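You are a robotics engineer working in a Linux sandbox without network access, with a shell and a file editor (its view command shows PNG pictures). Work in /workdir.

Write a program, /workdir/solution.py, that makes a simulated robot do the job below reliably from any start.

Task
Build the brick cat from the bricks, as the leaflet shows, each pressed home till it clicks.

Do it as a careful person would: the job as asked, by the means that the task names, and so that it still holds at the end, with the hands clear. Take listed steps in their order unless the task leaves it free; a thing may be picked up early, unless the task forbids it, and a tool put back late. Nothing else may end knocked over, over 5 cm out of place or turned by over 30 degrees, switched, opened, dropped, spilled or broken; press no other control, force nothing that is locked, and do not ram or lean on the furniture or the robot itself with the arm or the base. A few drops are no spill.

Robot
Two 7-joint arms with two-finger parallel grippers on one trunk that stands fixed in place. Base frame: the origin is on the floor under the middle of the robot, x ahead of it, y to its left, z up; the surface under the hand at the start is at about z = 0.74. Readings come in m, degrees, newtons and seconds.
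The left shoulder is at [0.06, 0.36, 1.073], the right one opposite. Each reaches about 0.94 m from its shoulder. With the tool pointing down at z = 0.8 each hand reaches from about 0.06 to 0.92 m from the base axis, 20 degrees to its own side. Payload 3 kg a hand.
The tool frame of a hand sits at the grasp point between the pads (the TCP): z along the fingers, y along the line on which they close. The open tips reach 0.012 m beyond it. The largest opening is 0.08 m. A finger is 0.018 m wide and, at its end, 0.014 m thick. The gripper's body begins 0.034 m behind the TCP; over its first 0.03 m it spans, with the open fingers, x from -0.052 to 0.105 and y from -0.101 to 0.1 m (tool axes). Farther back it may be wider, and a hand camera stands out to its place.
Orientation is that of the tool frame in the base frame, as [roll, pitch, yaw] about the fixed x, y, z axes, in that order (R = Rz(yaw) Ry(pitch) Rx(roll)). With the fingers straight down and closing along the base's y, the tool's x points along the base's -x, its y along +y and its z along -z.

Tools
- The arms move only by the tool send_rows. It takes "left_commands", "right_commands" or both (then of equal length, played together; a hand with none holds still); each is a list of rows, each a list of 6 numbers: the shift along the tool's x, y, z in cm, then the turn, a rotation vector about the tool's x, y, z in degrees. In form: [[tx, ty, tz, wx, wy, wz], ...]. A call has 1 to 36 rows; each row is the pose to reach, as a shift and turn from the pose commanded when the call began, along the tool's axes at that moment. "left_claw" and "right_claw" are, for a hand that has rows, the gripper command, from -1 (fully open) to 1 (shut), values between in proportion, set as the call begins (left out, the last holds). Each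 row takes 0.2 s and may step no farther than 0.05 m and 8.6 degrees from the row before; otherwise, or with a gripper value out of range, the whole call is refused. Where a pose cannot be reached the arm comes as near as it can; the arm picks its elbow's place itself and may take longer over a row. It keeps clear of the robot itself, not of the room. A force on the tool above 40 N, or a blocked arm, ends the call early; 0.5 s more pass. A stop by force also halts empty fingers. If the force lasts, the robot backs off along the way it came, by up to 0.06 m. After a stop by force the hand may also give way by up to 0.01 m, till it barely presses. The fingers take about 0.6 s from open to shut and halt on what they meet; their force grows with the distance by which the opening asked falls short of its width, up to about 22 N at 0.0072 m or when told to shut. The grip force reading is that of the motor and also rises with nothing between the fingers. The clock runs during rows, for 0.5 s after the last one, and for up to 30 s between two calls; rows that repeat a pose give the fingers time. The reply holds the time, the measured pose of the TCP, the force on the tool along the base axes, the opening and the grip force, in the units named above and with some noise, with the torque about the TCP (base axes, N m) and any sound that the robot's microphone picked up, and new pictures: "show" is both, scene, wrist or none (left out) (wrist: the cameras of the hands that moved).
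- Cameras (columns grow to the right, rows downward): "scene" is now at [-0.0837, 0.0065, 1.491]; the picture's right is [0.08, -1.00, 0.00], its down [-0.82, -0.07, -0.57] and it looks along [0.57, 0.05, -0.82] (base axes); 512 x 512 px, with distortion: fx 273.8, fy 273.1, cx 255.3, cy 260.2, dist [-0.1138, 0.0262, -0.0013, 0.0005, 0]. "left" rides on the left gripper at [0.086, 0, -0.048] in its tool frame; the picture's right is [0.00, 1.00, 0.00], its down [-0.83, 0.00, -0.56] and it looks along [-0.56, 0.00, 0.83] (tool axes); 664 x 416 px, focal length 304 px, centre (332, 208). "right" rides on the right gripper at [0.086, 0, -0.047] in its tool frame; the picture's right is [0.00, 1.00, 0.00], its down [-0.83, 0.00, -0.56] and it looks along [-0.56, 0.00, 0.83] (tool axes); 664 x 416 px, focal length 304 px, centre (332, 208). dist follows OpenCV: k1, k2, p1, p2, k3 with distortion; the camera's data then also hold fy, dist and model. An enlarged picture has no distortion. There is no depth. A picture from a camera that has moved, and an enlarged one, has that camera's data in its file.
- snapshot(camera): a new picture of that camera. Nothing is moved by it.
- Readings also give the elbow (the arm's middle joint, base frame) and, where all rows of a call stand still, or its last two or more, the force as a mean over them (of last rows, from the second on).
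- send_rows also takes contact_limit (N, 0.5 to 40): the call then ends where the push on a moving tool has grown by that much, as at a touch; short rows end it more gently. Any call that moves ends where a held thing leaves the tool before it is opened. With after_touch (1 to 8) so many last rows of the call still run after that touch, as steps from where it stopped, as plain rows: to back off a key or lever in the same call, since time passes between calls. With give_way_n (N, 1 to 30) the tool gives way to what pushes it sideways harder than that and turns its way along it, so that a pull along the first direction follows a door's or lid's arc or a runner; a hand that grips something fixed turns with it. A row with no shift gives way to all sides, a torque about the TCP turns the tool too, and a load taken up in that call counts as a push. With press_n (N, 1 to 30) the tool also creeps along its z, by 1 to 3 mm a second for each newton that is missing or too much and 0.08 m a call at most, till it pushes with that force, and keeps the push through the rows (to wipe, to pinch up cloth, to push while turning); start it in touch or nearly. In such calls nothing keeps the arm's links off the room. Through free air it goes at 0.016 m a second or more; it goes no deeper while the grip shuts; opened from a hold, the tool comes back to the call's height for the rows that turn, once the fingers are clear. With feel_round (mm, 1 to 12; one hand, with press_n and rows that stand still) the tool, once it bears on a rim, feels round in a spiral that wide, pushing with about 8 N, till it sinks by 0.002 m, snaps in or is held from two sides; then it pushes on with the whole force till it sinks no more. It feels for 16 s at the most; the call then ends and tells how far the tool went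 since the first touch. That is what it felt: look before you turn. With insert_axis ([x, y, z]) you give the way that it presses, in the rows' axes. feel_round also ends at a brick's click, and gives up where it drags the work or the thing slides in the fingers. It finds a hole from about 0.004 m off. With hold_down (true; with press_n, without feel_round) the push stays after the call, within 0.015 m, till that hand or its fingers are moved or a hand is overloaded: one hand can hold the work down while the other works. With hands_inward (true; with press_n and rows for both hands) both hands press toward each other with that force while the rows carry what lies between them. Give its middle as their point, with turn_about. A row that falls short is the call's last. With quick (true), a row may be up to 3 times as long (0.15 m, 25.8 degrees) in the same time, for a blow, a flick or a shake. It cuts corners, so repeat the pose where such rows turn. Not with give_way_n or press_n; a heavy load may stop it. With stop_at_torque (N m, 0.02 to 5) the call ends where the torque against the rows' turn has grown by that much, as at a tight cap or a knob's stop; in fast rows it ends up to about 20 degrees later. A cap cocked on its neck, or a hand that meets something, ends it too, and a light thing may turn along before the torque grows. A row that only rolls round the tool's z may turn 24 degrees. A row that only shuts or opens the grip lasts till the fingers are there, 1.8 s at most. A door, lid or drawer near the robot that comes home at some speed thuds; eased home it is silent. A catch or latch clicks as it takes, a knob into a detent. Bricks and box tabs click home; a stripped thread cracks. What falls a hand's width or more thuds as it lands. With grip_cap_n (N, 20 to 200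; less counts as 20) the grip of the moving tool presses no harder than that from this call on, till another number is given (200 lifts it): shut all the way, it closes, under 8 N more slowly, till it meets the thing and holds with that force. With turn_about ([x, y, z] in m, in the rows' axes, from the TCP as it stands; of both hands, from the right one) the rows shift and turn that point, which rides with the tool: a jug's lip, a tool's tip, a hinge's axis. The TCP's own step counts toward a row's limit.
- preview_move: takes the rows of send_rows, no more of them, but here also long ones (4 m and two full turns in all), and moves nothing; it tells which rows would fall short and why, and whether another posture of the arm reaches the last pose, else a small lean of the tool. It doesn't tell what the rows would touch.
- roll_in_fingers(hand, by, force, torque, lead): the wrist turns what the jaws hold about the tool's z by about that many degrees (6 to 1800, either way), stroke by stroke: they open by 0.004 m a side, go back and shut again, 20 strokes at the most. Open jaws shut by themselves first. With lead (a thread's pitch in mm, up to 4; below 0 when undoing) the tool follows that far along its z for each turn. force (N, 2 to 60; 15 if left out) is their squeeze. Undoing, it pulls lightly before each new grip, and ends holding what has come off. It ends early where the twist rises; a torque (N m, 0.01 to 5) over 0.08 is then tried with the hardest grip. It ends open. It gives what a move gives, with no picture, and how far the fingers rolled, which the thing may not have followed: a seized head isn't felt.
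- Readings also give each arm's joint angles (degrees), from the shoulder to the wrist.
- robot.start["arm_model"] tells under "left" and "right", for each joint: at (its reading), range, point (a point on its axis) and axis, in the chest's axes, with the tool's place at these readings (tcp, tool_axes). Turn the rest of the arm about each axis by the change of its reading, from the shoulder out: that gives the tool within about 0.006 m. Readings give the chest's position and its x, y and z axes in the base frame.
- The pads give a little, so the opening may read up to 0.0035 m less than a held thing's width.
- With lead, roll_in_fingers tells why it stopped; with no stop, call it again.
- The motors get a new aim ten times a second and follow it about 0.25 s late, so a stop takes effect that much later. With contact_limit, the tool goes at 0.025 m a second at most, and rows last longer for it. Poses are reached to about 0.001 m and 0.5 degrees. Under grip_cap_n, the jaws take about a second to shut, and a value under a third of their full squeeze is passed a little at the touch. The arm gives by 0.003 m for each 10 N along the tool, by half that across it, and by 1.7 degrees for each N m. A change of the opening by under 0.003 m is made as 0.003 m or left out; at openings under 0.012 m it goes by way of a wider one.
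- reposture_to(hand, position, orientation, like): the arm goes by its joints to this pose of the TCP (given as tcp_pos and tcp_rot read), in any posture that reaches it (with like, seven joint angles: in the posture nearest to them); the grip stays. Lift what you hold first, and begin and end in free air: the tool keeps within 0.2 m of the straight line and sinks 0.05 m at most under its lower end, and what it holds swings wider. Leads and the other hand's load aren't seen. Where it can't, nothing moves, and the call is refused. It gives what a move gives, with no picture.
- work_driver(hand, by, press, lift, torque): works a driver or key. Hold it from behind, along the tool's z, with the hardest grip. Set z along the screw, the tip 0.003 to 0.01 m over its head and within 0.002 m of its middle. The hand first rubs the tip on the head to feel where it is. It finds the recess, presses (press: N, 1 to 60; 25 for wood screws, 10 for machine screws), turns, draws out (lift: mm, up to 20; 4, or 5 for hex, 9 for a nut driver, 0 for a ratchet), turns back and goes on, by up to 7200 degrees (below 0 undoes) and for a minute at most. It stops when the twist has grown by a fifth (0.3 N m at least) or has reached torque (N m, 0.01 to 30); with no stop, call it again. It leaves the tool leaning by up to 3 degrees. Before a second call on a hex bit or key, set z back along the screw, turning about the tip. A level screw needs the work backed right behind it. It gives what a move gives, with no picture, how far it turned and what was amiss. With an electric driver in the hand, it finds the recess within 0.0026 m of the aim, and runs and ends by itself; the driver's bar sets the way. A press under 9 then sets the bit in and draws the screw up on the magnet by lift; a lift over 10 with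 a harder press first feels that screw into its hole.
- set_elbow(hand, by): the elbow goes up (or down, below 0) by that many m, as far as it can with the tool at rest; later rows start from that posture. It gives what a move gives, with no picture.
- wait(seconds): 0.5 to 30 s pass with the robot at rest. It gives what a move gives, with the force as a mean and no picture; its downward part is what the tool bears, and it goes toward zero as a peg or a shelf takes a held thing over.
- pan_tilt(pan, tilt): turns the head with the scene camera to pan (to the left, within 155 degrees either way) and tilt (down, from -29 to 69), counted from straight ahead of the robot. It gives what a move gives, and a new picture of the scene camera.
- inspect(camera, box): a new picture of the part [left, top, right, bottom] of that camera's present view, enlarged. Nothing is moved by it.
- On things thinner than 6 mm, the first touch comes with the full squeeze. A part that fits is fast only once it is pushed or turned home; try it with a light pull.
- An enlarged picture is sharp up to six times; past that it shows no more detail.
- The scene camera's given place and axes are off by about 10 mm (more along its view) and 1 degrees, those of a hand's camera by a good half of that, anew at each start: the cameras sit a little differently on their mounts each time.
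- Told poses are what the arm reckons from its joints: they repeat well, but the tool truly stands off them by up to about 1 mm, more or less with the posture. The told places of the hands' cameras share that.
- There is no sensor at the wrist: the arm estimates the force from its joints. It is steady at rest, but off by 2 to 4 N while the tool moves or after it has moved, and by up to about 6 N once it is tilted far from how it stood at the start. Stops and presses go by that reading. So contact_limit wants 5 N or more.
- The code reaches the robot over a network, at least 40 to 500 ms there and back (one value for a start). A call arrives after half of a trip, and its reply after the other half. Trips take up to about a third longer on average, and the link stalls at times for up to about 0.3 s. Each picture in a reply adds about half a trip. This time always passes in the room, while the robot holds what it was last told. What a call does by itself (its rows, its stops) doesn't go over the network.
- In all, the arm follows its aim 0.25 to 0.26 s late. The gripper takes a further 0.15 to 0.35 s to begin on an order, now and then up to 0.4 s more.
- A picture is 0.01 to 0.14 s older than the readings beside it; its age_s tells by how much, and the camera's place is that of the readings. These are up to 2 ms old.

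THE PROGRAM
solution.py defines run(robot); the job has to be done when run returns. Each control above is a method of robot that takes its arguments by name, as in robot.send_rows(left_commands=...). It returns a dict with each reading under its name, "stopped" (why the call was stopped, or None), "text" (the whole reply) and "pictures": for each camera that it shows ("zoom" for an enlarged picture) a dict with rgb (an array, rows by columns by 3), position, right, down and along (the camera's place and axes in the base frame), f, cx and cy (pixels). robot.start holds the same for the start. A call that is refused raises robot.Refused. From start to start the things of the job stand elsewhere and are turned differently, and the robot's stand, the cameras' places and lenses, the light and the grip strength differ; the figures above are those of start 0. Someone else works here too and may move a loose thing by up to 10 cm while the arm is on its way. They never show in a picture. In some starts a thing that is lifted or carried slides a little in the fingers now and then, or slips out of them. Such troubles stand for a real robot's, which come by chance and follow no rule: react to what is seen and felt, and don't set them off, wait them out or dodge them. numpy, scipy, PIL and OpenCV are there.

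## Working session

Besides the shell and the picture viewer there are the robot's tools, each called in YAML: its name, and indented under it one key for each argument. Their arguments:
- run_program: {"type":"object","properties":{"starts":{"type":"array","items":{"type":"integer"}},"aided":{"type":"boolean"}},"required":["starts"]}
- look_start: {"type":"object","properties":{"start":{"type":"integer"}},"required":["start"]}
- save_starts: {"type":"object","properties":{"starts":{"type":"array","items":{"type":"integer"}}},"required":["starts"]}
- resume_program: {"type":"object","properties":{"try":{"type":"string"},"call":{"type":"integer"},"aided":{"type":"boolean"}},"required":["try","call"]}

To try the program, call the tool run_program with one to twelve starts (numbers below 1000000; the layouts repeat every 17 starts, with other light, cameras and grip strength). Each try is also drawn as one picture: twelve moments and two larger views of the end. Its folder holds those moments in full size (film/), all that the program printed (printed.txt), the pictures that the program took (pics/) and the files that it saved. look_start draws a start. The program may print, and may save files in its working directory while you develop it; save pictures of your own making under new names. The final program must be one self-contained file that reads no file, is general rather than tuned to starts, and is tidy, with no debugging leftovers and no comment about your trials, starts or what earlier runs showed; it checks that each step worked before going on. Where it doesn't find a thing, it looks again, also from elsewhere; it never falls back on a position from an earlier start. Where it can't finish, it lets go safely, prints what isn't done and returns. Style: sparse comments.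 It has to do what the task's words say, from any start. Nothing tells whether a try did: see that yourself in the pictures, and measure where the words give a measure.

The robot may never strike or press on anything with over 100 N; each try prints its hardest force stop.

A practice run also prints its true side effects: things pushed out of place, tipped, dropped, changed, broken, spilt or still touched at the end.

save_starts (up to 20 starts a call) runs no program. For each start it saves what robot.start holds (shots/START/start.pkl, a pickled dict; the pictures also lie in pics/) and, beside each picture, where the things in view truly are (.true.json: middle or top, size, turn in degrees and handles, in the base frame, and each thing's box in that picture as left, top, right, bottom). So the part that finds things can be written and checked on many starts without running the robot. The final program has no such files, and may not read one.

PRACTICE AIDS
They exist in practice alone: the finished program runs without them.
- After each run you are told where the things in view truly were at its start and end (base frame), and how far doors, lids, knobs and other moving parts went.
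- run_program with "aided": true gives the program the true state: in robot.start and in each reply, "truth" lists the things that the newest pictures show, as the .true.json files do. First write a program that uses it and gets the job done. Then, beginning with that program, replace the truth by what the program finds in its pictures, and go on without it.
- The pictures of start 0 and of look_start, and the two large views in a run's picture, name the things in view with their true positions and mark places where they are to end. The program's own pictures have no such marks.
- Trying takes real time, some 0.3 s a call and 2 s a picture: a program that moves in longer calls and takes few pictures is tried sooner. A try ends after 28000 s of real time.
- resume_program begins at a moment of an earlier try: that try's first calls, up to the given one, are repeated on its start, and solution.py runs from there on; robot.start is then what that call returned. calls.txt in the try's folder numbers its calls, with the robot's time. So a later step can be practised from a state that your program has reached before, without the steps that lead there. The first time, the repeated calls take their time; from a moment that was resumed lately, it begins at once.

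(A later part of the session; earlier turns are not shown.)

run_program:
  starts: [501,502,503,504,505,506,507,508,509,510,511,512]

```text
start 501: the program ran to its end; ended at 903 s after 420 calls; force stops 0; side effects: none; picture: runs/034_start501/film.png
truly, at the start (base frame, m): green base plate middle [0.755, -0.002, 0.745], turned -83.0 degrees; white two-by-two brick middle [0.66, -0.097, 0.752], turned 123.0 degrees; white two-by-two brick middle [0.64, 0.058, 0.752], turned 103.0 degrees; orange two-by-six brick middle [0.849, -0.077, 0.752], turned 78.0 degrees; orange two-by-four brick middle [0.733, -0.231, 0.752], turned 113.0 degrees; white two-by-two brick middle [0.709, 0.101, 0.752], turned 84.0 degrees; red two-by-two building plate middle [0.807, 0.297, 0.745], turned 67.0 degrees; brown one-by-two brick middle [0.75, -0.155, 0.752], turned 57.0 degrees; orange two-by-three brick middle [0.86, 0.236, 0.752], turned 88.0 degrees; white one-by-two brick middle [0.65, 0.315, 0.752], turned 73.0 degrees; orange two-by-four brick middle [0.707, 0.277, 0.752], turned -81.0 degrees; pink one-by-two building tile middle [0.791, -0.248, 0.743], turned -95.0 degrees; brown one-by-two sloped brick middle [0.65, 0.135, 0.752], turned 120.0 degrees; brown one-by-two sloped brick middle [0.737, 0.172, 0.752], turned 96.0 degrees
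truly, at the end (base frame, m): green base plate middle [0.705, 0.022, 0.745], turned -80.0 degrees; white two-by-two brick middle [0.711, -0.009, 0.796], turned -170.0 degrees; white two-by-two brick middle [0.711, -0.009, 0.758], turned 100.0 degrees; orange two-by-six brick middle [0.705, 0.022, 0.777], turned 100.0 degrees; orange two-by-four brick middle [0.702, 0.038, 0.796], turned 100.0 degrees; white two-by-two brick middle [0.7, 0.054, 0.758], turned 100.0 degrees; red two-by-two building plate middle [0.711, -0.009, 0.809], turned 100.0 degrees; brown one-by-two brick middle [0.698, 0.061, 0.816], turned 10.0 degrees; orange two-by-three brick middle [0.712, -0.017, 0.822], turned 100.0 degrees; white one-by-two brick middle [0.698, 0.061, 0.835], turned 10.0 degrees; orange two-by-four brick middle [0.71, -0.009, 0.841], turned -170.0 degrees; pink one-by-two building tile middle [0.715, -0.033, 0.833], turned -170.0 degrees; brown one-by-two sloped brick middle [0.734, -0.005, 0.861], turned -80.0 degrees; brown one-by-two sloped brick middle [0.687, -0.014, 0.86], turned -80.0 degrees
The cat is built.

start 502: the program ran to its end; ended at 722 s after 354 calls; force stops 0; side effects: none; picture: runs/034_start502/film.png
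truly, at the start (base frame, m): green base plate middle [0.703, -0.017, 0.745], turned -75.0 degrees; white two-by-two brick middle [0.619, -0.062, 0.752], turned 103.0 degrees; white two-by-two brick middle [0.791, 0.09, 0.752], turned 116.0 degrees; orange two-by-six brick middle [0.841, -0.159, 0.752], turned 85.0 degrees; orange two-by-four brick middle [0.744, -0.253, 0.752], turned 84.0 degrees; white two-by-two brick middle [0.811, 0.154, 0.752], turned 65.0 degrees; red two-by-two building plate middle [0.703, 0.243, 0.745], turned 86.0 degrees; brown one-by-two brick middle [0.67, -0.133, 0.752], turned 61.0 degrees; orange two-by-three brick middle [0.862, 0.294, 0.752], turned 99.0 degrees; white one-by-two brick middle [0.586, 0.175, 0.752], turned 109.0 degrees; orange two-by-four brick middle [0.723, 0.315, 0.752], turned -83.0 degrees; pink one-by-two building tile middle [0.634, -0.225, 0.743], turned -99.0 degrees; brown one-by-two sloped brick middle [0.76, 0.206, 0.752], turned 85.0 degrees; brown one-by-two sloped brick middle [0.614, 0.099, 0.752], turned 73.0 degrees
truly, at the end (base frame, m): green base plate middle [0.692, -0.013, 0.745], turned -76.0 degrees; white two-by-two brick middle [0.7, -0.045, 0.758], turned 104.0 degrees; white two-by-two brick middle [0.684, 0.018, 0.758], turned 104.0 degrees; orange two-by-six brick middle [0.692, -0.013, 0.777], turned 104.0 degrees; orange two-by-four brick middle [0.688, 0.002, 0.797], turned 104.0 degrees; white two-by-two brick middle [0.699, -0.045, 0.797], turned 104.0 degrees; red two-by-two building plate middle [0.699, -0.045, 0.809], turned 104.0 degrees; brown one-by-two brick middle [0.682, 0.025, 0.816], turned 14.0 degrees; orange two-by-three brick middle [0.701, -0.052,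 0.822], turned 104.0 degrees; white one-by-two brick middle [0.682, 0.025, 0.835], turned -166.0 degrees; orange two-by-four brick middle [0.699, -0.045, 0.841], turned -166.0 degrees; pink one-by-two building tile middle [0.705, -0.068, 0.833], turned -166.0 degrees; brown one-by-two sloped brick middle [0.676, -0.051, 0.86], turned -76.0 degrees; brown one-by-two sloped brick middle [0.722, -0.039, 0.861], turned -76.0 degrees
The cat is built.

start 503: the program ran to its end; ended at 778 s after 382 calls; force stops 0; side effects: none; picture: runs/034_start503/film.png
truly, at the start (base frame, m): green base plate middle [0.689, -0.039, 0.745], turned -97.0 degrees; white two-by-two brick middle [0.721, -0.164, 0.752], turned 94.0 degrees; white two-by-two brick middle [0.819, 0.104, 0.752], turned 128.0 degrees; orange two-by-six brick middle [0.801, -0.132, 0.752], turned 65.0 degrees; orange two-by-four brick middle [0.614, -0.206, 0.752], turned 91.0 degrees; white two-by-two brick middle [0.841, 0.232, 0.752], turned 71.0 degrees; red two-by-two building plate middle [0.77, 0.334, 0.745], turned 60.0 degrees; brown one-by-two brick middle [0.773, -0.044, 0.752], turned 52.0 degrees; orange two-by-three brick middle [0.872, 0.319, 0.752], turned 83.0 degrees; white one-by-two brick middle [0.756, 0.24, 0.752], turned 89.0 degrees; orange two-by-four brick middle [0.703, 0.317, 0.752], turned -86.0 degrees; pink one-by-two building tile middle [0.673, -0.261, 0.743], turned -117.0 degrees; brown one-by-two sloped brick middle [0.724, 0.097, 0.752], turned 80.0 degrees; brown one-by-two sloped brick middle [0.583, 0.169, 0.752], turned 105.0 degrees
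truly, at the end (base frame, m): green base plate middle [0.675, -0.037, 0.745], turned -96.0 degrees; white two-by-two brick middle [0.671, -0.068, 0.758], turned 84.0 degrees; white two-by-two brick middle [0.678, -0.005, 0.758], turned 84.0 degrees; orange two-by-six brick middle [0.675, -0.037, 0.777], turned 84.0 degrees; orange two-by-four brick middle [0.676, -0.021, 0.797], turned 84.0 degrees; white two-by-two brick middle [0.671, -0.068, 0.797], turned 84.0 degrees; red two-by-two building plate middle [0.671, -0.068, 0.809], turned 84.0 degrees; brown one-by-two brick middle [0.679, 0.003, 0.816], turned -6.0 degrees; orange two-by-three brick middle [0.67, -0.076, 0.822], turned 84.0 degrees; white one-by-two brick middle [0.679, 0.003, 0.835], turned 174.0 degrees; orange two-by-four brick middle [0.671, -0.068, 0.841], turned -6.0 degrees; pink one-by-two building tile middle [0.669, -0.092, 0.833], turned 174.0 degrees; brown one-by-two sloped brick middle [0.695, -0.071, 0.861], turned -96.0 degrees; brown one-by-two sloped brick middle [0.647, -0.066, 0.86], turned -96.0 degrees
The cat is built.

start 504: the program ran to its end; ended at 771 s after 381 calls; force stops 0; side effects: none; picture: runs/034_start504/film.png
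truly, at the start (base frame, m): green base plate middle [0.686, -0.006, 0.745], turned -78.0 degrees; white two-by-two brick middle [0.708, -0.185, 0.752], turned 60.0 degrees; white two-by-two brick middle [0.817, 0.092, 0.752], turned 87.0 degrees; orange two-by-six brick middle [0.819, -0.088, 0.752], turned 105.0 degrees; orange two-by-four brick middle [0.773, -0.271, 0.752], turned 82.0 degrees; white two-by-two brick middle [0.818, 0.167, 0.752], turned 84.0 degrees; red two-by-two building plate middle [0.742, 0.184, 0.745], turned 103.0 degrees; brown one-by-two brick middle [0.638, -0.157, 0.752], turned 83.0 degrees; orange two-by-three brick middle [0.763, 0.358, 0.752], turned 86.0 degrees; white one-by-two brick middle [0.584, 0.308, 0.752], turned 67.0 degrees; orange two-by-four brick middle [0.717, 0.273, 0.752], turned -79.0 degrees; pink one-by-two building tile middle [0.64, -0.223, 0.743], turned -82.0 degrees; brown one-by-two sloped brick middle [0.752, 0.111, 0.752], turned 82.0 degrees; brown one-by-two sloped brick middle [0.659, 0.269, 0.752], turned 125.0 degrees
truly, at the end (base frame, m): green base plate middle [0.669, -0.003, 0.745], turned -76.0 degrees; white two-by-two brick middle [0.661, 0.028, 0.758], turned 104.0 degrees; white two-by-two brick middle [0.677, -0.034, 0.758], turned 104.0 degrees; orange two-by-six brick middle [0.669, -0.003, 0.777], turned 104.0 degrees; orange two-by-four brick middle [0.665, 0.013, 0.797], turned 104.0 degrees; white two-by-two brick middle [0.677, -0.034, 0.797], turned 104.0 degrees; red two-by-two building plate middle [0.677, -0.034, 0.809], turned 104.0 degrees; brown one-by-two brick middle [0.659, 0.036, 0.816], turned 14.0 degrees; orange two-by-three brick middle [0.679, -0.042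, 0.822], turned 104.0 degrees; white one-by-two brick middle [0.659, 0.036, 0.835], turned 14.0 degrees; orange two-by-four brick middle [0.677, -0.034, 0.841], turned -166.0 degrees; pink one-by-two building tile middle [0.683, -0.057, 0.833], turned -166.0 degrees; brown one-by-two sloped brick middle [0.7, -0.028, 0.861], turned -75.0 degrees; brown one-by-two sloped brick middle [0.653, -0.04, 0.861], turned -76.0 degrees
The cat is built.

start 505: the program ran to its end; ended at 806 s after 380 calls; force stops 0; side effects: none; picture: runs/034_start505/film.png
truly, at the start (base frame, m): green base plate middle [0.695, -0.045, 0.745], turned -52.0 degrees; white two-by-two brick middle [0.706, -0.153, 0.752], turned 104.0 degrees; white two-by-two brick middle [0.774, 0.102, 0.752], turned 59.0 degrees; orange two-by-six brick middle [0.773, -0.193, 0.752], turned 92.0 degrees; orange two-by-four brick middle [0.607, -0.22, 0.752], turned 103.0 degrees; white two-by-two brick middle [0.714, 0.103, 0.752], turned 114.0 degrees; red two-by-two building plate middle [0.77, 0.298, 0.745], turned 94.0 degrees; brown one-by-two brick middle [0.579, -0.122, 0.752], turned 83.0 degrees; orange two-by-three brick middle [0.885, 0.261, 0.752], turned 101.0 degrees; white one-by-two brick middle [0.702, 0.342, 0.752], turned 74.0 degrees; orange two-by-four brick middle [0.707, 0.27, 0.752], turned -95.0 degrees; pink one-by-two building tile middle [0.688, -0.209, 0.743], turned -109.0 degrees; brown one-by-two sloped brick middle [0.611, 0.145, 0.752], turned 122.0 degrees; brown one-by-two sloped brick middle [0.636, 0.201, 0.752], turned 120.0 degrees; leaflet middle [0.957, -0.008, 0.873], turned -79.0 degrees
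truly, at the end (base frame, m): green base plate middle [0.66, -0.025, 0.745], turned -50.0 degrees; white two-by-two brick middle [0.68, -0.05, 0.758], turned 130.0 degrees; white two-by-two brick middle [0.68, -0.05, 0.796], turned 40.0 degrees; orange two-by-six brick middle [0.66, -0.025, 0.777], turned 130.0 degrees; orange two-by-four brick middle [0.649, -0.013, 0.797], turned 130.0 degrees; white two-by-two brick middle [0.639, -0.001, 0.758], turned 130.0 degrees; brown one-by-two brick middle [0.634, 0.006, 0.816], turned 40.0 degrees; orange two-by-three brick middle [0.685, -0.056, 0.822], turned 130.0 degrees; white one-by-two brick middle [0.634, 0.006, 0.835], turned 40.0 degrees; orange two-by-four brick middle [0.68, -0.05, 0.841], turned -140.0 degrees; pink one-by-two building tile middle [0.696, -0.068, 0.833], turned -140.0 degrees; brown one-by-two sloped brick middle [0.699, -0.034, 0.861], turned -50.0 degrees; brown one-by-two sloped brick middle [0.662, -0.065, 0.861], turned -50.0 degrees
The cat is built.

start 506: the program ran to its end; ended at 859 s after 387 calls; force stops 0; side effects: none; picture: runs/034_start506/film.png
truly, at the start (base frame, m): green base plate middle [0.704, 0.038, 0.745], turned -89.0 degrees; white two-by-two brick middle [0.699, -0.097, 0.752], turned 81.0 degrees; white two-by-two brick middle [0.624, 0.096, 0.752], turned 117.0 degrees; orange two-by-six brick middle [0.775, -0.172, 0.752], turned 95.0 degrees; orange two-by-four brick middle [0.728, -0.272, 0.752], turned 92.0 degrees; white two-by-two brick middle [0.715, 0.184, 0.752], turned 61.0 degrees; red two-by-two building plate middle [0.781, 0.254, 0.745], turned 101.0 degrees; brown one-by-two brick middle [0.724, -0.16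, 0.752], turned 94.0 degrees; orange two-by-three brick middle [0.878, 0.29, 0.752], turned 53.0 degrees; white one-by-two brick middle [0.643, 0.321, 0.752], turned 76.0 degrees; orange two-by-four brick middle [0.73, 0.276, 0.752], turned -89.0 degrees; pink one-by-two building tile middle [0.582, -0.113, 0.743], turned -68.0 degrees; brown one-by-two sloped brick middle [0.771, 0.188, 0.752], turned 126.0 degrees; brown one-by-two sloped brick middle [0.613, 0.232, 0.752], turned 64.0 degrees; leaflet middle [0.933, -0.072, 0.873], turned -85.0 degrees
truly, at the end (base frame, m): green base plate middle [0.693, 0.038, 0.745], turned -89.0 degrees; white two-by-two brick middle [0.692, 0.07, 0.758], turned 91.0 degrees; white two-by-two brick middle [0.693, 0.006, 0.758], turned 91.0 degrees; orange two-by-six brick middle [0.693, 0.038, 0.777], turned 91.0 degrees; orange two-by-four brick middle [0.693, 0.006, 0.841], turned -179.0 degrees; white two-by-two brick middle [0.693, 0.006, 0.797], turned 91.0 degrees; red two-by-two building plate middle [0.693, 0.006, 0.809], turned 91.0 degrees; brown one-by-two brick middle [0.692, 0.078, 0.816], turned -179.0 degrees; orange two-by-three brick middle [0.693, -0.002, 0.822], turned 91.0 degrees; white one-by-two brick middle [0.692, 0.078, 0.835], turned 1.0 degrees; orange two-by-four brick middle [0.693, 0.054, 0.797], turned -89.0 degrees; pink one-by-two building tile middle [0.694, -0.018, 0.833], turned 0.0 degrees; brown one-by-two sloped brick middle [0.669, 0.005, 0.861], turned -89.0 degrees; brown one-by-two sloped brick middle [0.717, 0.006, 0.861], turned -89.0 degrees
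With 0 of 13 parts on: the brown sloped brick slipped out of the fingers.
The cat is built.

start 507: the program ran to its end; ended at 1006 s after 478 calls; force stops 0; side effects: none; picture: runs/034_start507/film.png
truly, at the start (base frame, m): green base plate middle [0.735, -0.032, 0.745], turned -88.0 degrees; white two-by-two brick middle [0.709, -0.184, 0.752], turned 128.0 degrees; white two-by-two brick middle [0.823, 0.168, 0.752], turned 58.0 degrees; orange two-by-six brick middle [0.841, -0.144, 0.752], turned 92.0 degrees; orange two-by-four brick middle [0.782, -0.146, 0.752], turned 97.0 degrees; white two-by-two brick middle [0.709, 0.13, 0.752], turned 95.0 degrees; red two-by-two building plate middle [0.807, 0.249, 0.745], turned 71.0 degrees; brown one-by-two brick middle [0.623, -0.144, 0.752], turned 69.0 degrees; orange two-by-three brick middle [0.87, 0.273, 0.752], turned 79.0 degrees; white one-by-two brick middle [0.77, 0.186, 0.752], turned 104.0 degrees; orange two-by-four brick middle [0.706, 0.269, 0.752], turned -104.0 degrees; pink one-by-two building tile middle [0.661, -0.146, 0.743], turned -95.0 degrees; brown one-by-two sloped brick middle [0.58, 0.086, 0.752], turned 66.0 degrees; brown one-by-two sloped brick middle [0.657, 0.179, 0.752], turned 118.0 degrees
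truly, at the end (base frame, m): green base plate middle [0.686, -0.012, 0.745], turned -89.0 degrees; white two-by-two brick middle [0.685, 0.02, 0.758], turned 91.0 degrees; white two-by-two brick middle [0.687, -0.044, 0.797], turned 91.0 degrees; orange two-by-six brick middle [0.686, -0.012, 0.777], turned 92.0 degrees; orange two-by-four brick middle [0.685, 0.004, 0.797], turned 92.0 degrees; white two-by-two brick middle [0.687, -0.044, 0.758], turned 91.0 degrees; red two-by-two building plate middle [0.686, -0.044, 0.809], turned 91.0 degrees; brown one-by-two brick middle [0.685, 0.028, 0.816], turned 2.0 degrees; orange two-by-three brick middle [0.687, -0.052, 0.822], turned 91.0 degrees; white one-by-two brick middle [0.684, 0.028, 0.835], turned -179.0 degrees; orange two-by-four brick middle [0.686, -0.044, 0.841], turned -179.0 degrees; pink one-by-two building tile middle [0.687, -0.068, 0.833], turned -179.0 degrees; brown one-by-two sloped brick middle [0.71, -0.044, 0.861], turned -89.0 degrees; brown one-by-two sloped brick middle [0.662, -0.045, 0.86], turned -89.0 degrees
With 3 of 13 parts on: the orange 2x4 brick is no longer where it was.
With 9 of 13 parts on: the orange 2x4 brick has moved.
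The cat is built.

start 508: the program ran to its end; ended at 1108 s after 484 calls; force stops 1, the hardest at 40 N; side effects: none; picture: runs/034_start508/film.png
truly, at the start (base frame, m): green base plate middle [0.711, 0.038, 0.745], turned -98.0 degrees; white two-by-two brick middle [0.78, -0.1, 0.752], turned 57.0 degrees; white two-by-two brick middle [0.783, 0.06, 0.752], turned 88.0 degrees; orange two-by-six brick middle [0.787, -0.194, 0.752], turned 102.0 degrees; orange two-by-four brick middle [0.613, -0.243, 0.752], turned 74.0 degrees; white two-by-two brick middle [0.793, 0.141, 0.752], turned 87.0 degrees; red two-by-two building plate middle [0.816, 0.31, 0.745], turned 87.0 degrees; brown one-by-two brick middle [0.572, -0.163, 0.752], turned 95.0 degrees; orange two-by-three brick middle [0.895, 0.305, 0.752], turned 61.0 degrees; white one-by-two brick middle [0.628, 0.294, 0.752], turned 76.0 degrees; orange two-by-four brick middle [0.708, 0.274, 0.752], turned -81.0 degrees; pink one-by-two building tile middle [0.735, -0.239, 0.743], turned -88.0 degrees; brown one-by-two sloped brick middle [0.62, 0.067, 0.752], turned 95.0 degrees; brown one-by-two sloped brick middle [0.565, 0.207, 0.752], turned 101.0 degrees
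truly, at the end (base frame, m): green base plate middle [0.649, -0.05, 0.745], turned -99.0 degrees; white two-by-two brick middle [0.644, -0.081, 0.758], turned 81.0 degrees; white two-by-two brick middle [0.654, -0.018, 0.758], turned 81.0 degrees; orange two-by-six brick middle [0.649, -0.05, 0.777], turned -99.0 degrees; orange two-by-four brick middle [0.652, -0.034, 0.796], turned 81.0 degrees; white two-by-two brick middle [0.644, -0.081, 0.797], turned 81.0 degrees; red two-by-two building plate middle [0.644, -0.081, 0.809], turned 81.0 degrees; brown one-by-two brick middle [0.656, -0.01, 0.816], turned 171.0 degrees; orange two-by-three brick middle [0.643, -0.089, 0.822], turned 81.0 degrees; white one-by-two brick middle [0.655, -0.01, 0.835], turned -9.0 degrees; orange two-by-four brick middle [0.644, -0.081, 0.841], turned -9.0 degrees; pink one-by-two building tile middle [0.641, -0.105, 0.833], turned -8.0 degrees; brown one-by-two sloped brick middle [0.668, -0.085, 0.861], turned -99.0 degrees; brown one-by-two sloped brick middle [0.621, -0.078, 0.861], turned -99.0 degrees
The cat is built.

start 509: the program ran to its end; ended at 842 s after 401 calls; force stops 0; side effects: none; picture: runs/034_start509/film.png
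truly, at the start (base frame, m): green base plate middle [0.732, -0.023, 0.745], turned -112.0 degrees; white two-by-two brick middle [0.721, -0.197, 0.752], turned 116.0 degrees; white two-by-two brick middle [0.638, 0.071, 0.752], turned 55.0 degrees; orange two-by-six brick middle [0.837, -0.061, 0.752], turned 89.0 degrees; orange two-by-four brick middle [0.791, -0.264, 0.752], turned 85.0 degrees; white two-by-two brick middle [0.698, 0.116, 0.752], turned 102.0 degrees; red two-by-two building plate middle [0.778, 0.187, 0.745], turned 89.0 degrees; brown one-by-two brick middle [0.614, -0.049, 0.752], turned 114.0 degrees; orange two-by-three brick middle [0.925, 0.277, 0.752], turned 61.0 degrees; white one-by-two brick middle [0.654, 0.291, 0.752], turned 80.0 degrees; orange two-by-four brick middle [0.587, 0.271, 0.752], turned -82.0 degrees; pink one-by-two building tile middle [0.577, -0.1, 0.743], turned -67.0 degrees; brown one-by-two sloped brick middle [0.647, 0.153, 0.752], turned 86.0 degrees; brown one-by-two sloped brick middle [0.715, 0.189, 0.752], turned 124.0 degrees
truly, at the end (base frame, m): green base plate middle [0.696, -0.009, 0.745], turned -111.0 degrees; white two-by-two brick middle [0.685, -0.039, 0.797], turned 159.0 degrees; white two-by-two brick middle [0.685, -0.039, 0.758], turned 69.0 degrees; orange two-by-six brick middle [0.696, -0.009, 0.777], turned 69.0 degrees; orange two-by-four brick middle [0.702, 0.006, 0.797], turned 69.0 degrees; white two-by-two brick middle [0.708, 0.021, 0.758], turned 69.0 degrees; brown one-by-two brick middle [0.711, 0.029, 0.816], turned 160.0 degrees; orange two-by-three brick middle [0.682, -0.046, 0.822], turned 69.0 degrees; white one-by-two brick middle [0.711, 0.029, 0.835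], turned 160.0 degrees; orange two-by-four brick middle [0.685, -0.039, 0.841], turned -20.0 degrees; pink one-by-two building tile middle [0.677, -0.061, 0.833], turned -21.0 degrees; brown one-by-two sloped brick middle [0.707, -0.047, 0.861], turned -110.0 degrees; brown one-by-two sloped brick middle [0.662, -0.03, 0.861], turned -110.0 degrees
With 6 of 13 parts on: the brown 1x2 brick cannot be taken as it lies.
The cat is built.

start 510: the program ran to its end; ended at 9300 s after 3288 calls; force stops 2, the hardest at 40 N; side effects: none; picture: runs/034_start510/film.png
truly, at the start (base frame, m): green base plate middle [0.742, 0.013, 0.745], turned -93.0 degrees; white two-by-two brick middle [0.607, -0.113, 0.752], turned 96.0 degrees; white two-by-two brick middle [0.581, 0.075, 0.752], turned 66.0 degrees; orange two-by-six brick middle [0.787, -0.195, 0.752], turned 70.0 degrees; orange two-by-four brick middle [0.711, -0.27, 0.752], turned 79.0 degrees; white two-by-two brick middle [0.789, 0.192, 0.752], turned 101.0 degrees; red two-by-two building plate middle [0.735, 0.241, 0.745], turned 86.0 degrees; brown one-by-two brick middle [0.688, -0.136, 0.752], turned 78.0 degrees; orange two-by-three brick middle [0.835, 0.29, 0.752], turned 80.0 degrees; white one-by-two brick middle [0.597, 0.302, 0.752], turned 121.0 degrees; orange two-by-four brick middle [0.714, 0.325, 0.752], turned -99.0 degrees; pink one-by-two building tile middle [0.636, -0.257, 0.743], turned -81.0 degrees; brown one-by-two sloped brick middle [0.677, 0.161, 0.752], turned 83.0 degrees; brown one-by-two sloped brick middle [0.633, 0.119, 0.752], turned 112.0 degrees
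truly, at the end (base frame, m): green base plate middle [0.831, 0.028, 0.745], turned -91.0 degrees; white two-by-two brick middle [0.607, -0.113, 0.752], turned 96.0 degrees; white two-by-two brick middle [0.701, 0.121, 0.752], turned 78.0 degrees; orange two-by-six brick middle [0.787, -0.195, 0.752], turned 70.0 degrees; orange two-by-four brick middle [0.711, -0.27, 0.752], turned 79.0 degrees; white two-by-two brick middle [0.665, 0.243, 0.752], turned 103.0 degrees; red two-by-two building plate middle [0.735, 0.241, 0.745], turned 86.0 degrees; brown one-by-two brick middle [0.688, -0.136, 0.752], turned 78.0 degrees; orange two-by-three brick middle [0.835, 0.29, 0.752], turned 80.0 degrees; white one-by-two brick middle [0.597, 0.302, 0.752], turned 121.0 degrees; orange two-by-four brick middle [0.714, 0.325, 0.752], turned -99.0 degrees; pink one-by-two building tile middle [0.636, -0.257, 0.743], turned -81.0 degrees; brown one-by-two sloped brick middle [0.677, 0.161, 0.752], turned 83.0 degrees; brown one-by-two sloped brick middle [0.633, 0.119, 0.752], turned 112.0 degrees
With 0 of 13 parts on: the white 2x2 brick cannot be taken as it lies.
With 0 of 13 parts on: the white 2x2 brick cannot be taken as it lies.
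With 0 of 13 parts on: the white 2x2 brick cannot be taken as it lies.
With 0 of 13 parts on: the white 2x2 brick cannot be taken as it lies.
With 0 of 13 parts on: the white 2x2 brick cannot be taken as it lies.
With 0 of 13 parts on: the white 2x2 brick cannot be taken as it lies.
With 0 of 13 parts on: the white 2x2 brick cannot be taken as it lies.
With 0 of 13 parts on: the white 2x2 brick cannot be taken as it lies.
Not done: still to be put on are white 2x2 brick, white 2x2 brick, orange 2x6 brick, orange 2x4 brick, white 2x2 brick, red 2x2 plate, brown 1x2 brick, orange 2x3 brick, white 1x2 brick, orange 2x4 brick, pink tile, brown sloped brick, brown sloped brick.

start 511: the program ran to its end; ended at 805 s after 396 calls; force stops 0; side effects: none; picture: runs/034_start511/film.png
truly, at the start (base frame, m): green base plate middle [0.692, -0.029, 0.745], turned -107.0 degrees; white two-by-two brick middle [0.788, -0.029, 0.752], turned 86.0 degrees; white two-by-two brick middle [0.68, 0.077, 0.752], turned 82.0 degrees; orange two-by-six brick middle [0.789, -0.233, 0.752], turned 98.0 degrees; orange two-by-four brick middle [0.787, -0.121, 0.752], turned 105.0 degrees; white two-by-two brick middle [0.762, 0.21, 0.752], turned 54.0 degrees; red two-by-two building plate middle [0.785, 0.272, 0.745], turned 93.0 degrees; brown one-by-two brick middle [0.732, -0.167, 0.752], turned 110.0 degrees; orange two-by-three brick middle [0.883, 0.296, 0.752], turned 117.0 degrees; white one-by-two brick middle [0.629, 0.328, 0.752], turned 93.0 degrees; orange two-by-four brick middle [0.712, 0.302, 0.752], turned -59.0 degrees; pink one-by-two building tile middle [0.565, -0.08, 0.743], turned -99.0 degrees; brown one-by-two sloped brick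 middle [0.592, 0.049, 0.752], turned 53.0 degrees; brown one-by-two sloped brick middle [0.707, 0.222, 0.752], turned 71.0 degrees; leaflet middle [0.967, 0.018, 0.873], turned -99.0 degrees
truly, at the end (base frame, m): green base plate middle [0.678, -0.026, 0.745], turned -105.0 degrees; white two-by-two brick middle [0.686, 0.005, 0.758], turned 75.0 degrees; white two-by-two brick middle [0.669, -0.057, 0.758], turned 75.0 degrees; orange two-by-six brick middle [0.678, -0.026, 0.777], turned 75.0 degrees; orange two-by-four brick middle [0.682, -0.011, 0.797], turned 75.0 degrees; white two-by-two brick middle [0.669, -0.057, 0.797], turned 75.0 degrees; red two-by-two building plate middle [0.669, -0.057, 0.809], turned 75.0 degrees; brown one-by-two brick middle [0.688, 0.013, 0.816], turned 165.0 degrees; orange two-by-three brick middle [0.667, -0.065, 0.822], turned 75.0 degrees; white one-by-two brick middle [0.688, 0.012, 0.835], turned 165.0 degrees; orange two-by-four brick middle [0.669, -0.057, 0.841], turned -15.0 degrees; pink one-by-two building tile middle [0.663, -0.08, 0.833], turned -15.0 degrees; brown one-by-two sloped brick middle [0.692, -0.063, 0.861], turned -105.0 degrees; brown one-by-two sloped brick middle [0.646, -0.051, 0.861], turned -105.0 degrees
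With 10 of 13 parts on: the pink tile cannot be taken as it lies.
The cat is built.

start 512: the program ran to its end; ended at 999 s after 390 calls; force stops 0; side effects: none; picture: runs/034_start512/film.png
truly, at the start (base frame, m): green base plate middle [0.689, 0.002, 0.745], turned -98.0 degrees; white two-by-two brick middle [0.75, -0.109, 0.752], turned 84.0 degrees; white two-by-two brick middle [0.717, 0.228, 0.752], turned 66.0 degrees; orange two-by-six brick middle [0.807, -0.126, 0.752], turned 82.0 degrees; orange two-by-four brick middle [0.595, -0.141, 0.752], turned 113.0 degrees; white two-by-two brick middle [0.901, 0.194, 0.752], turned 79.0 degrees; red two-by-two building plate middle [0.814, 0.297, 0.745], turned 87.0 degrees; brown one-by-two brick middle [0.672, -0.137, 0.752], turned 128.0 degrees; orange two-by-three brick middle [0.906, 0.306, 0.752], turned 68.0 degrees; white one-by-two brick middle [0.704, 0.298, 0.752], turned 55.0 degrees; orange two-by-four brick middle [0.81, 0.144, 0.752], turned -115.0 degrees; pink one-by-two building tile middle [0.682, -0.246, 0.743], turned -121.0 degrees; brown one-by-two sloped brick middle [0.672, 0.117, 0.752], turned 81.0 degrees; brown one-by-two sloped brick middle [0.752, 0.104, 0.752], turned 68.0 degrees
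truly, at the end (base frame, m): green base plate middle [0.675, 0.007, 0.745], turned -96.0 degrees; white two-by-two brick middle [0.671, -0.025, 0.758], turned 84.0 degrees; white two-by-two brick middle [0.671, -0.025, 0.796], turned 84.0 degrees; orange two-by-six brick middle [0.675, 0.007, 0.777], turned 84.0 degrees; orange two-by-four brick middle [0.677, 0.023, 0.797], turned 84.0 degrees; white two-by-two brick middle [0.678, 0.039, 0.758], turned 84.0 degrees; red two-by-two building plate middle [0.671, -0.025, 0.809], turned 84.0 degrees; brown one-by-two brick middle [0.679, 0.047, 0.816], turned 174.0 degrees; orange two-by-three brick middle [0.67, -0.033, 0.822], turned 84.0 degrees; white one-by-two brick middle [0.679, 0.046, 0.835], turned -6.0 degrees; orange two-by-four brick middle [0.671, -0.025, 0.841], turned 174.0 degrees; pink one-by-two building tile middle [0.668, -0.049, 0.833], turned 173.0 degrees; brown one-by-two sloped brick middle [0.695, -0.028, 0.86], turned -96.0 degrees; brown one-by-two sloped brick middle [0.647, -0.023, 0.861], turned -96.0 degrees
The cat is built.
```

```bash
cd /workdir; ls runs/034_start510 runs/034_start508; grep -n -i "40 N\|stop" runs/034_start508/calls.txt runs/034_start510/calls.txt | head; sed -n 1,3p runs/034_start508/calls.txt; grep -n "TROUBLE" runs/025_start312/log.txt | head -5 | cut -c1-150
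```

```text
runs/034_start508:
calls.txt
film
film.png
pics
printed.txt
solution.py

runs/034_start510:
calls.txt
film
film.png
pics
printed.txt
solution.py
1 0.1 s snapshot
2 0.5 s snapshot
3 3.0 s send_rows
106:[142] watch_base TROUBLE the cat is not where it was
107:[142] is_on TROUBLE the cat is not where it was
108:[142] add_next TROUBLE the cat is not where it was
109:[142] work TROUBLE the cat is not where it was
298:[232] pick TROUBLE the orange 2x6 brick is no longer where it was
```

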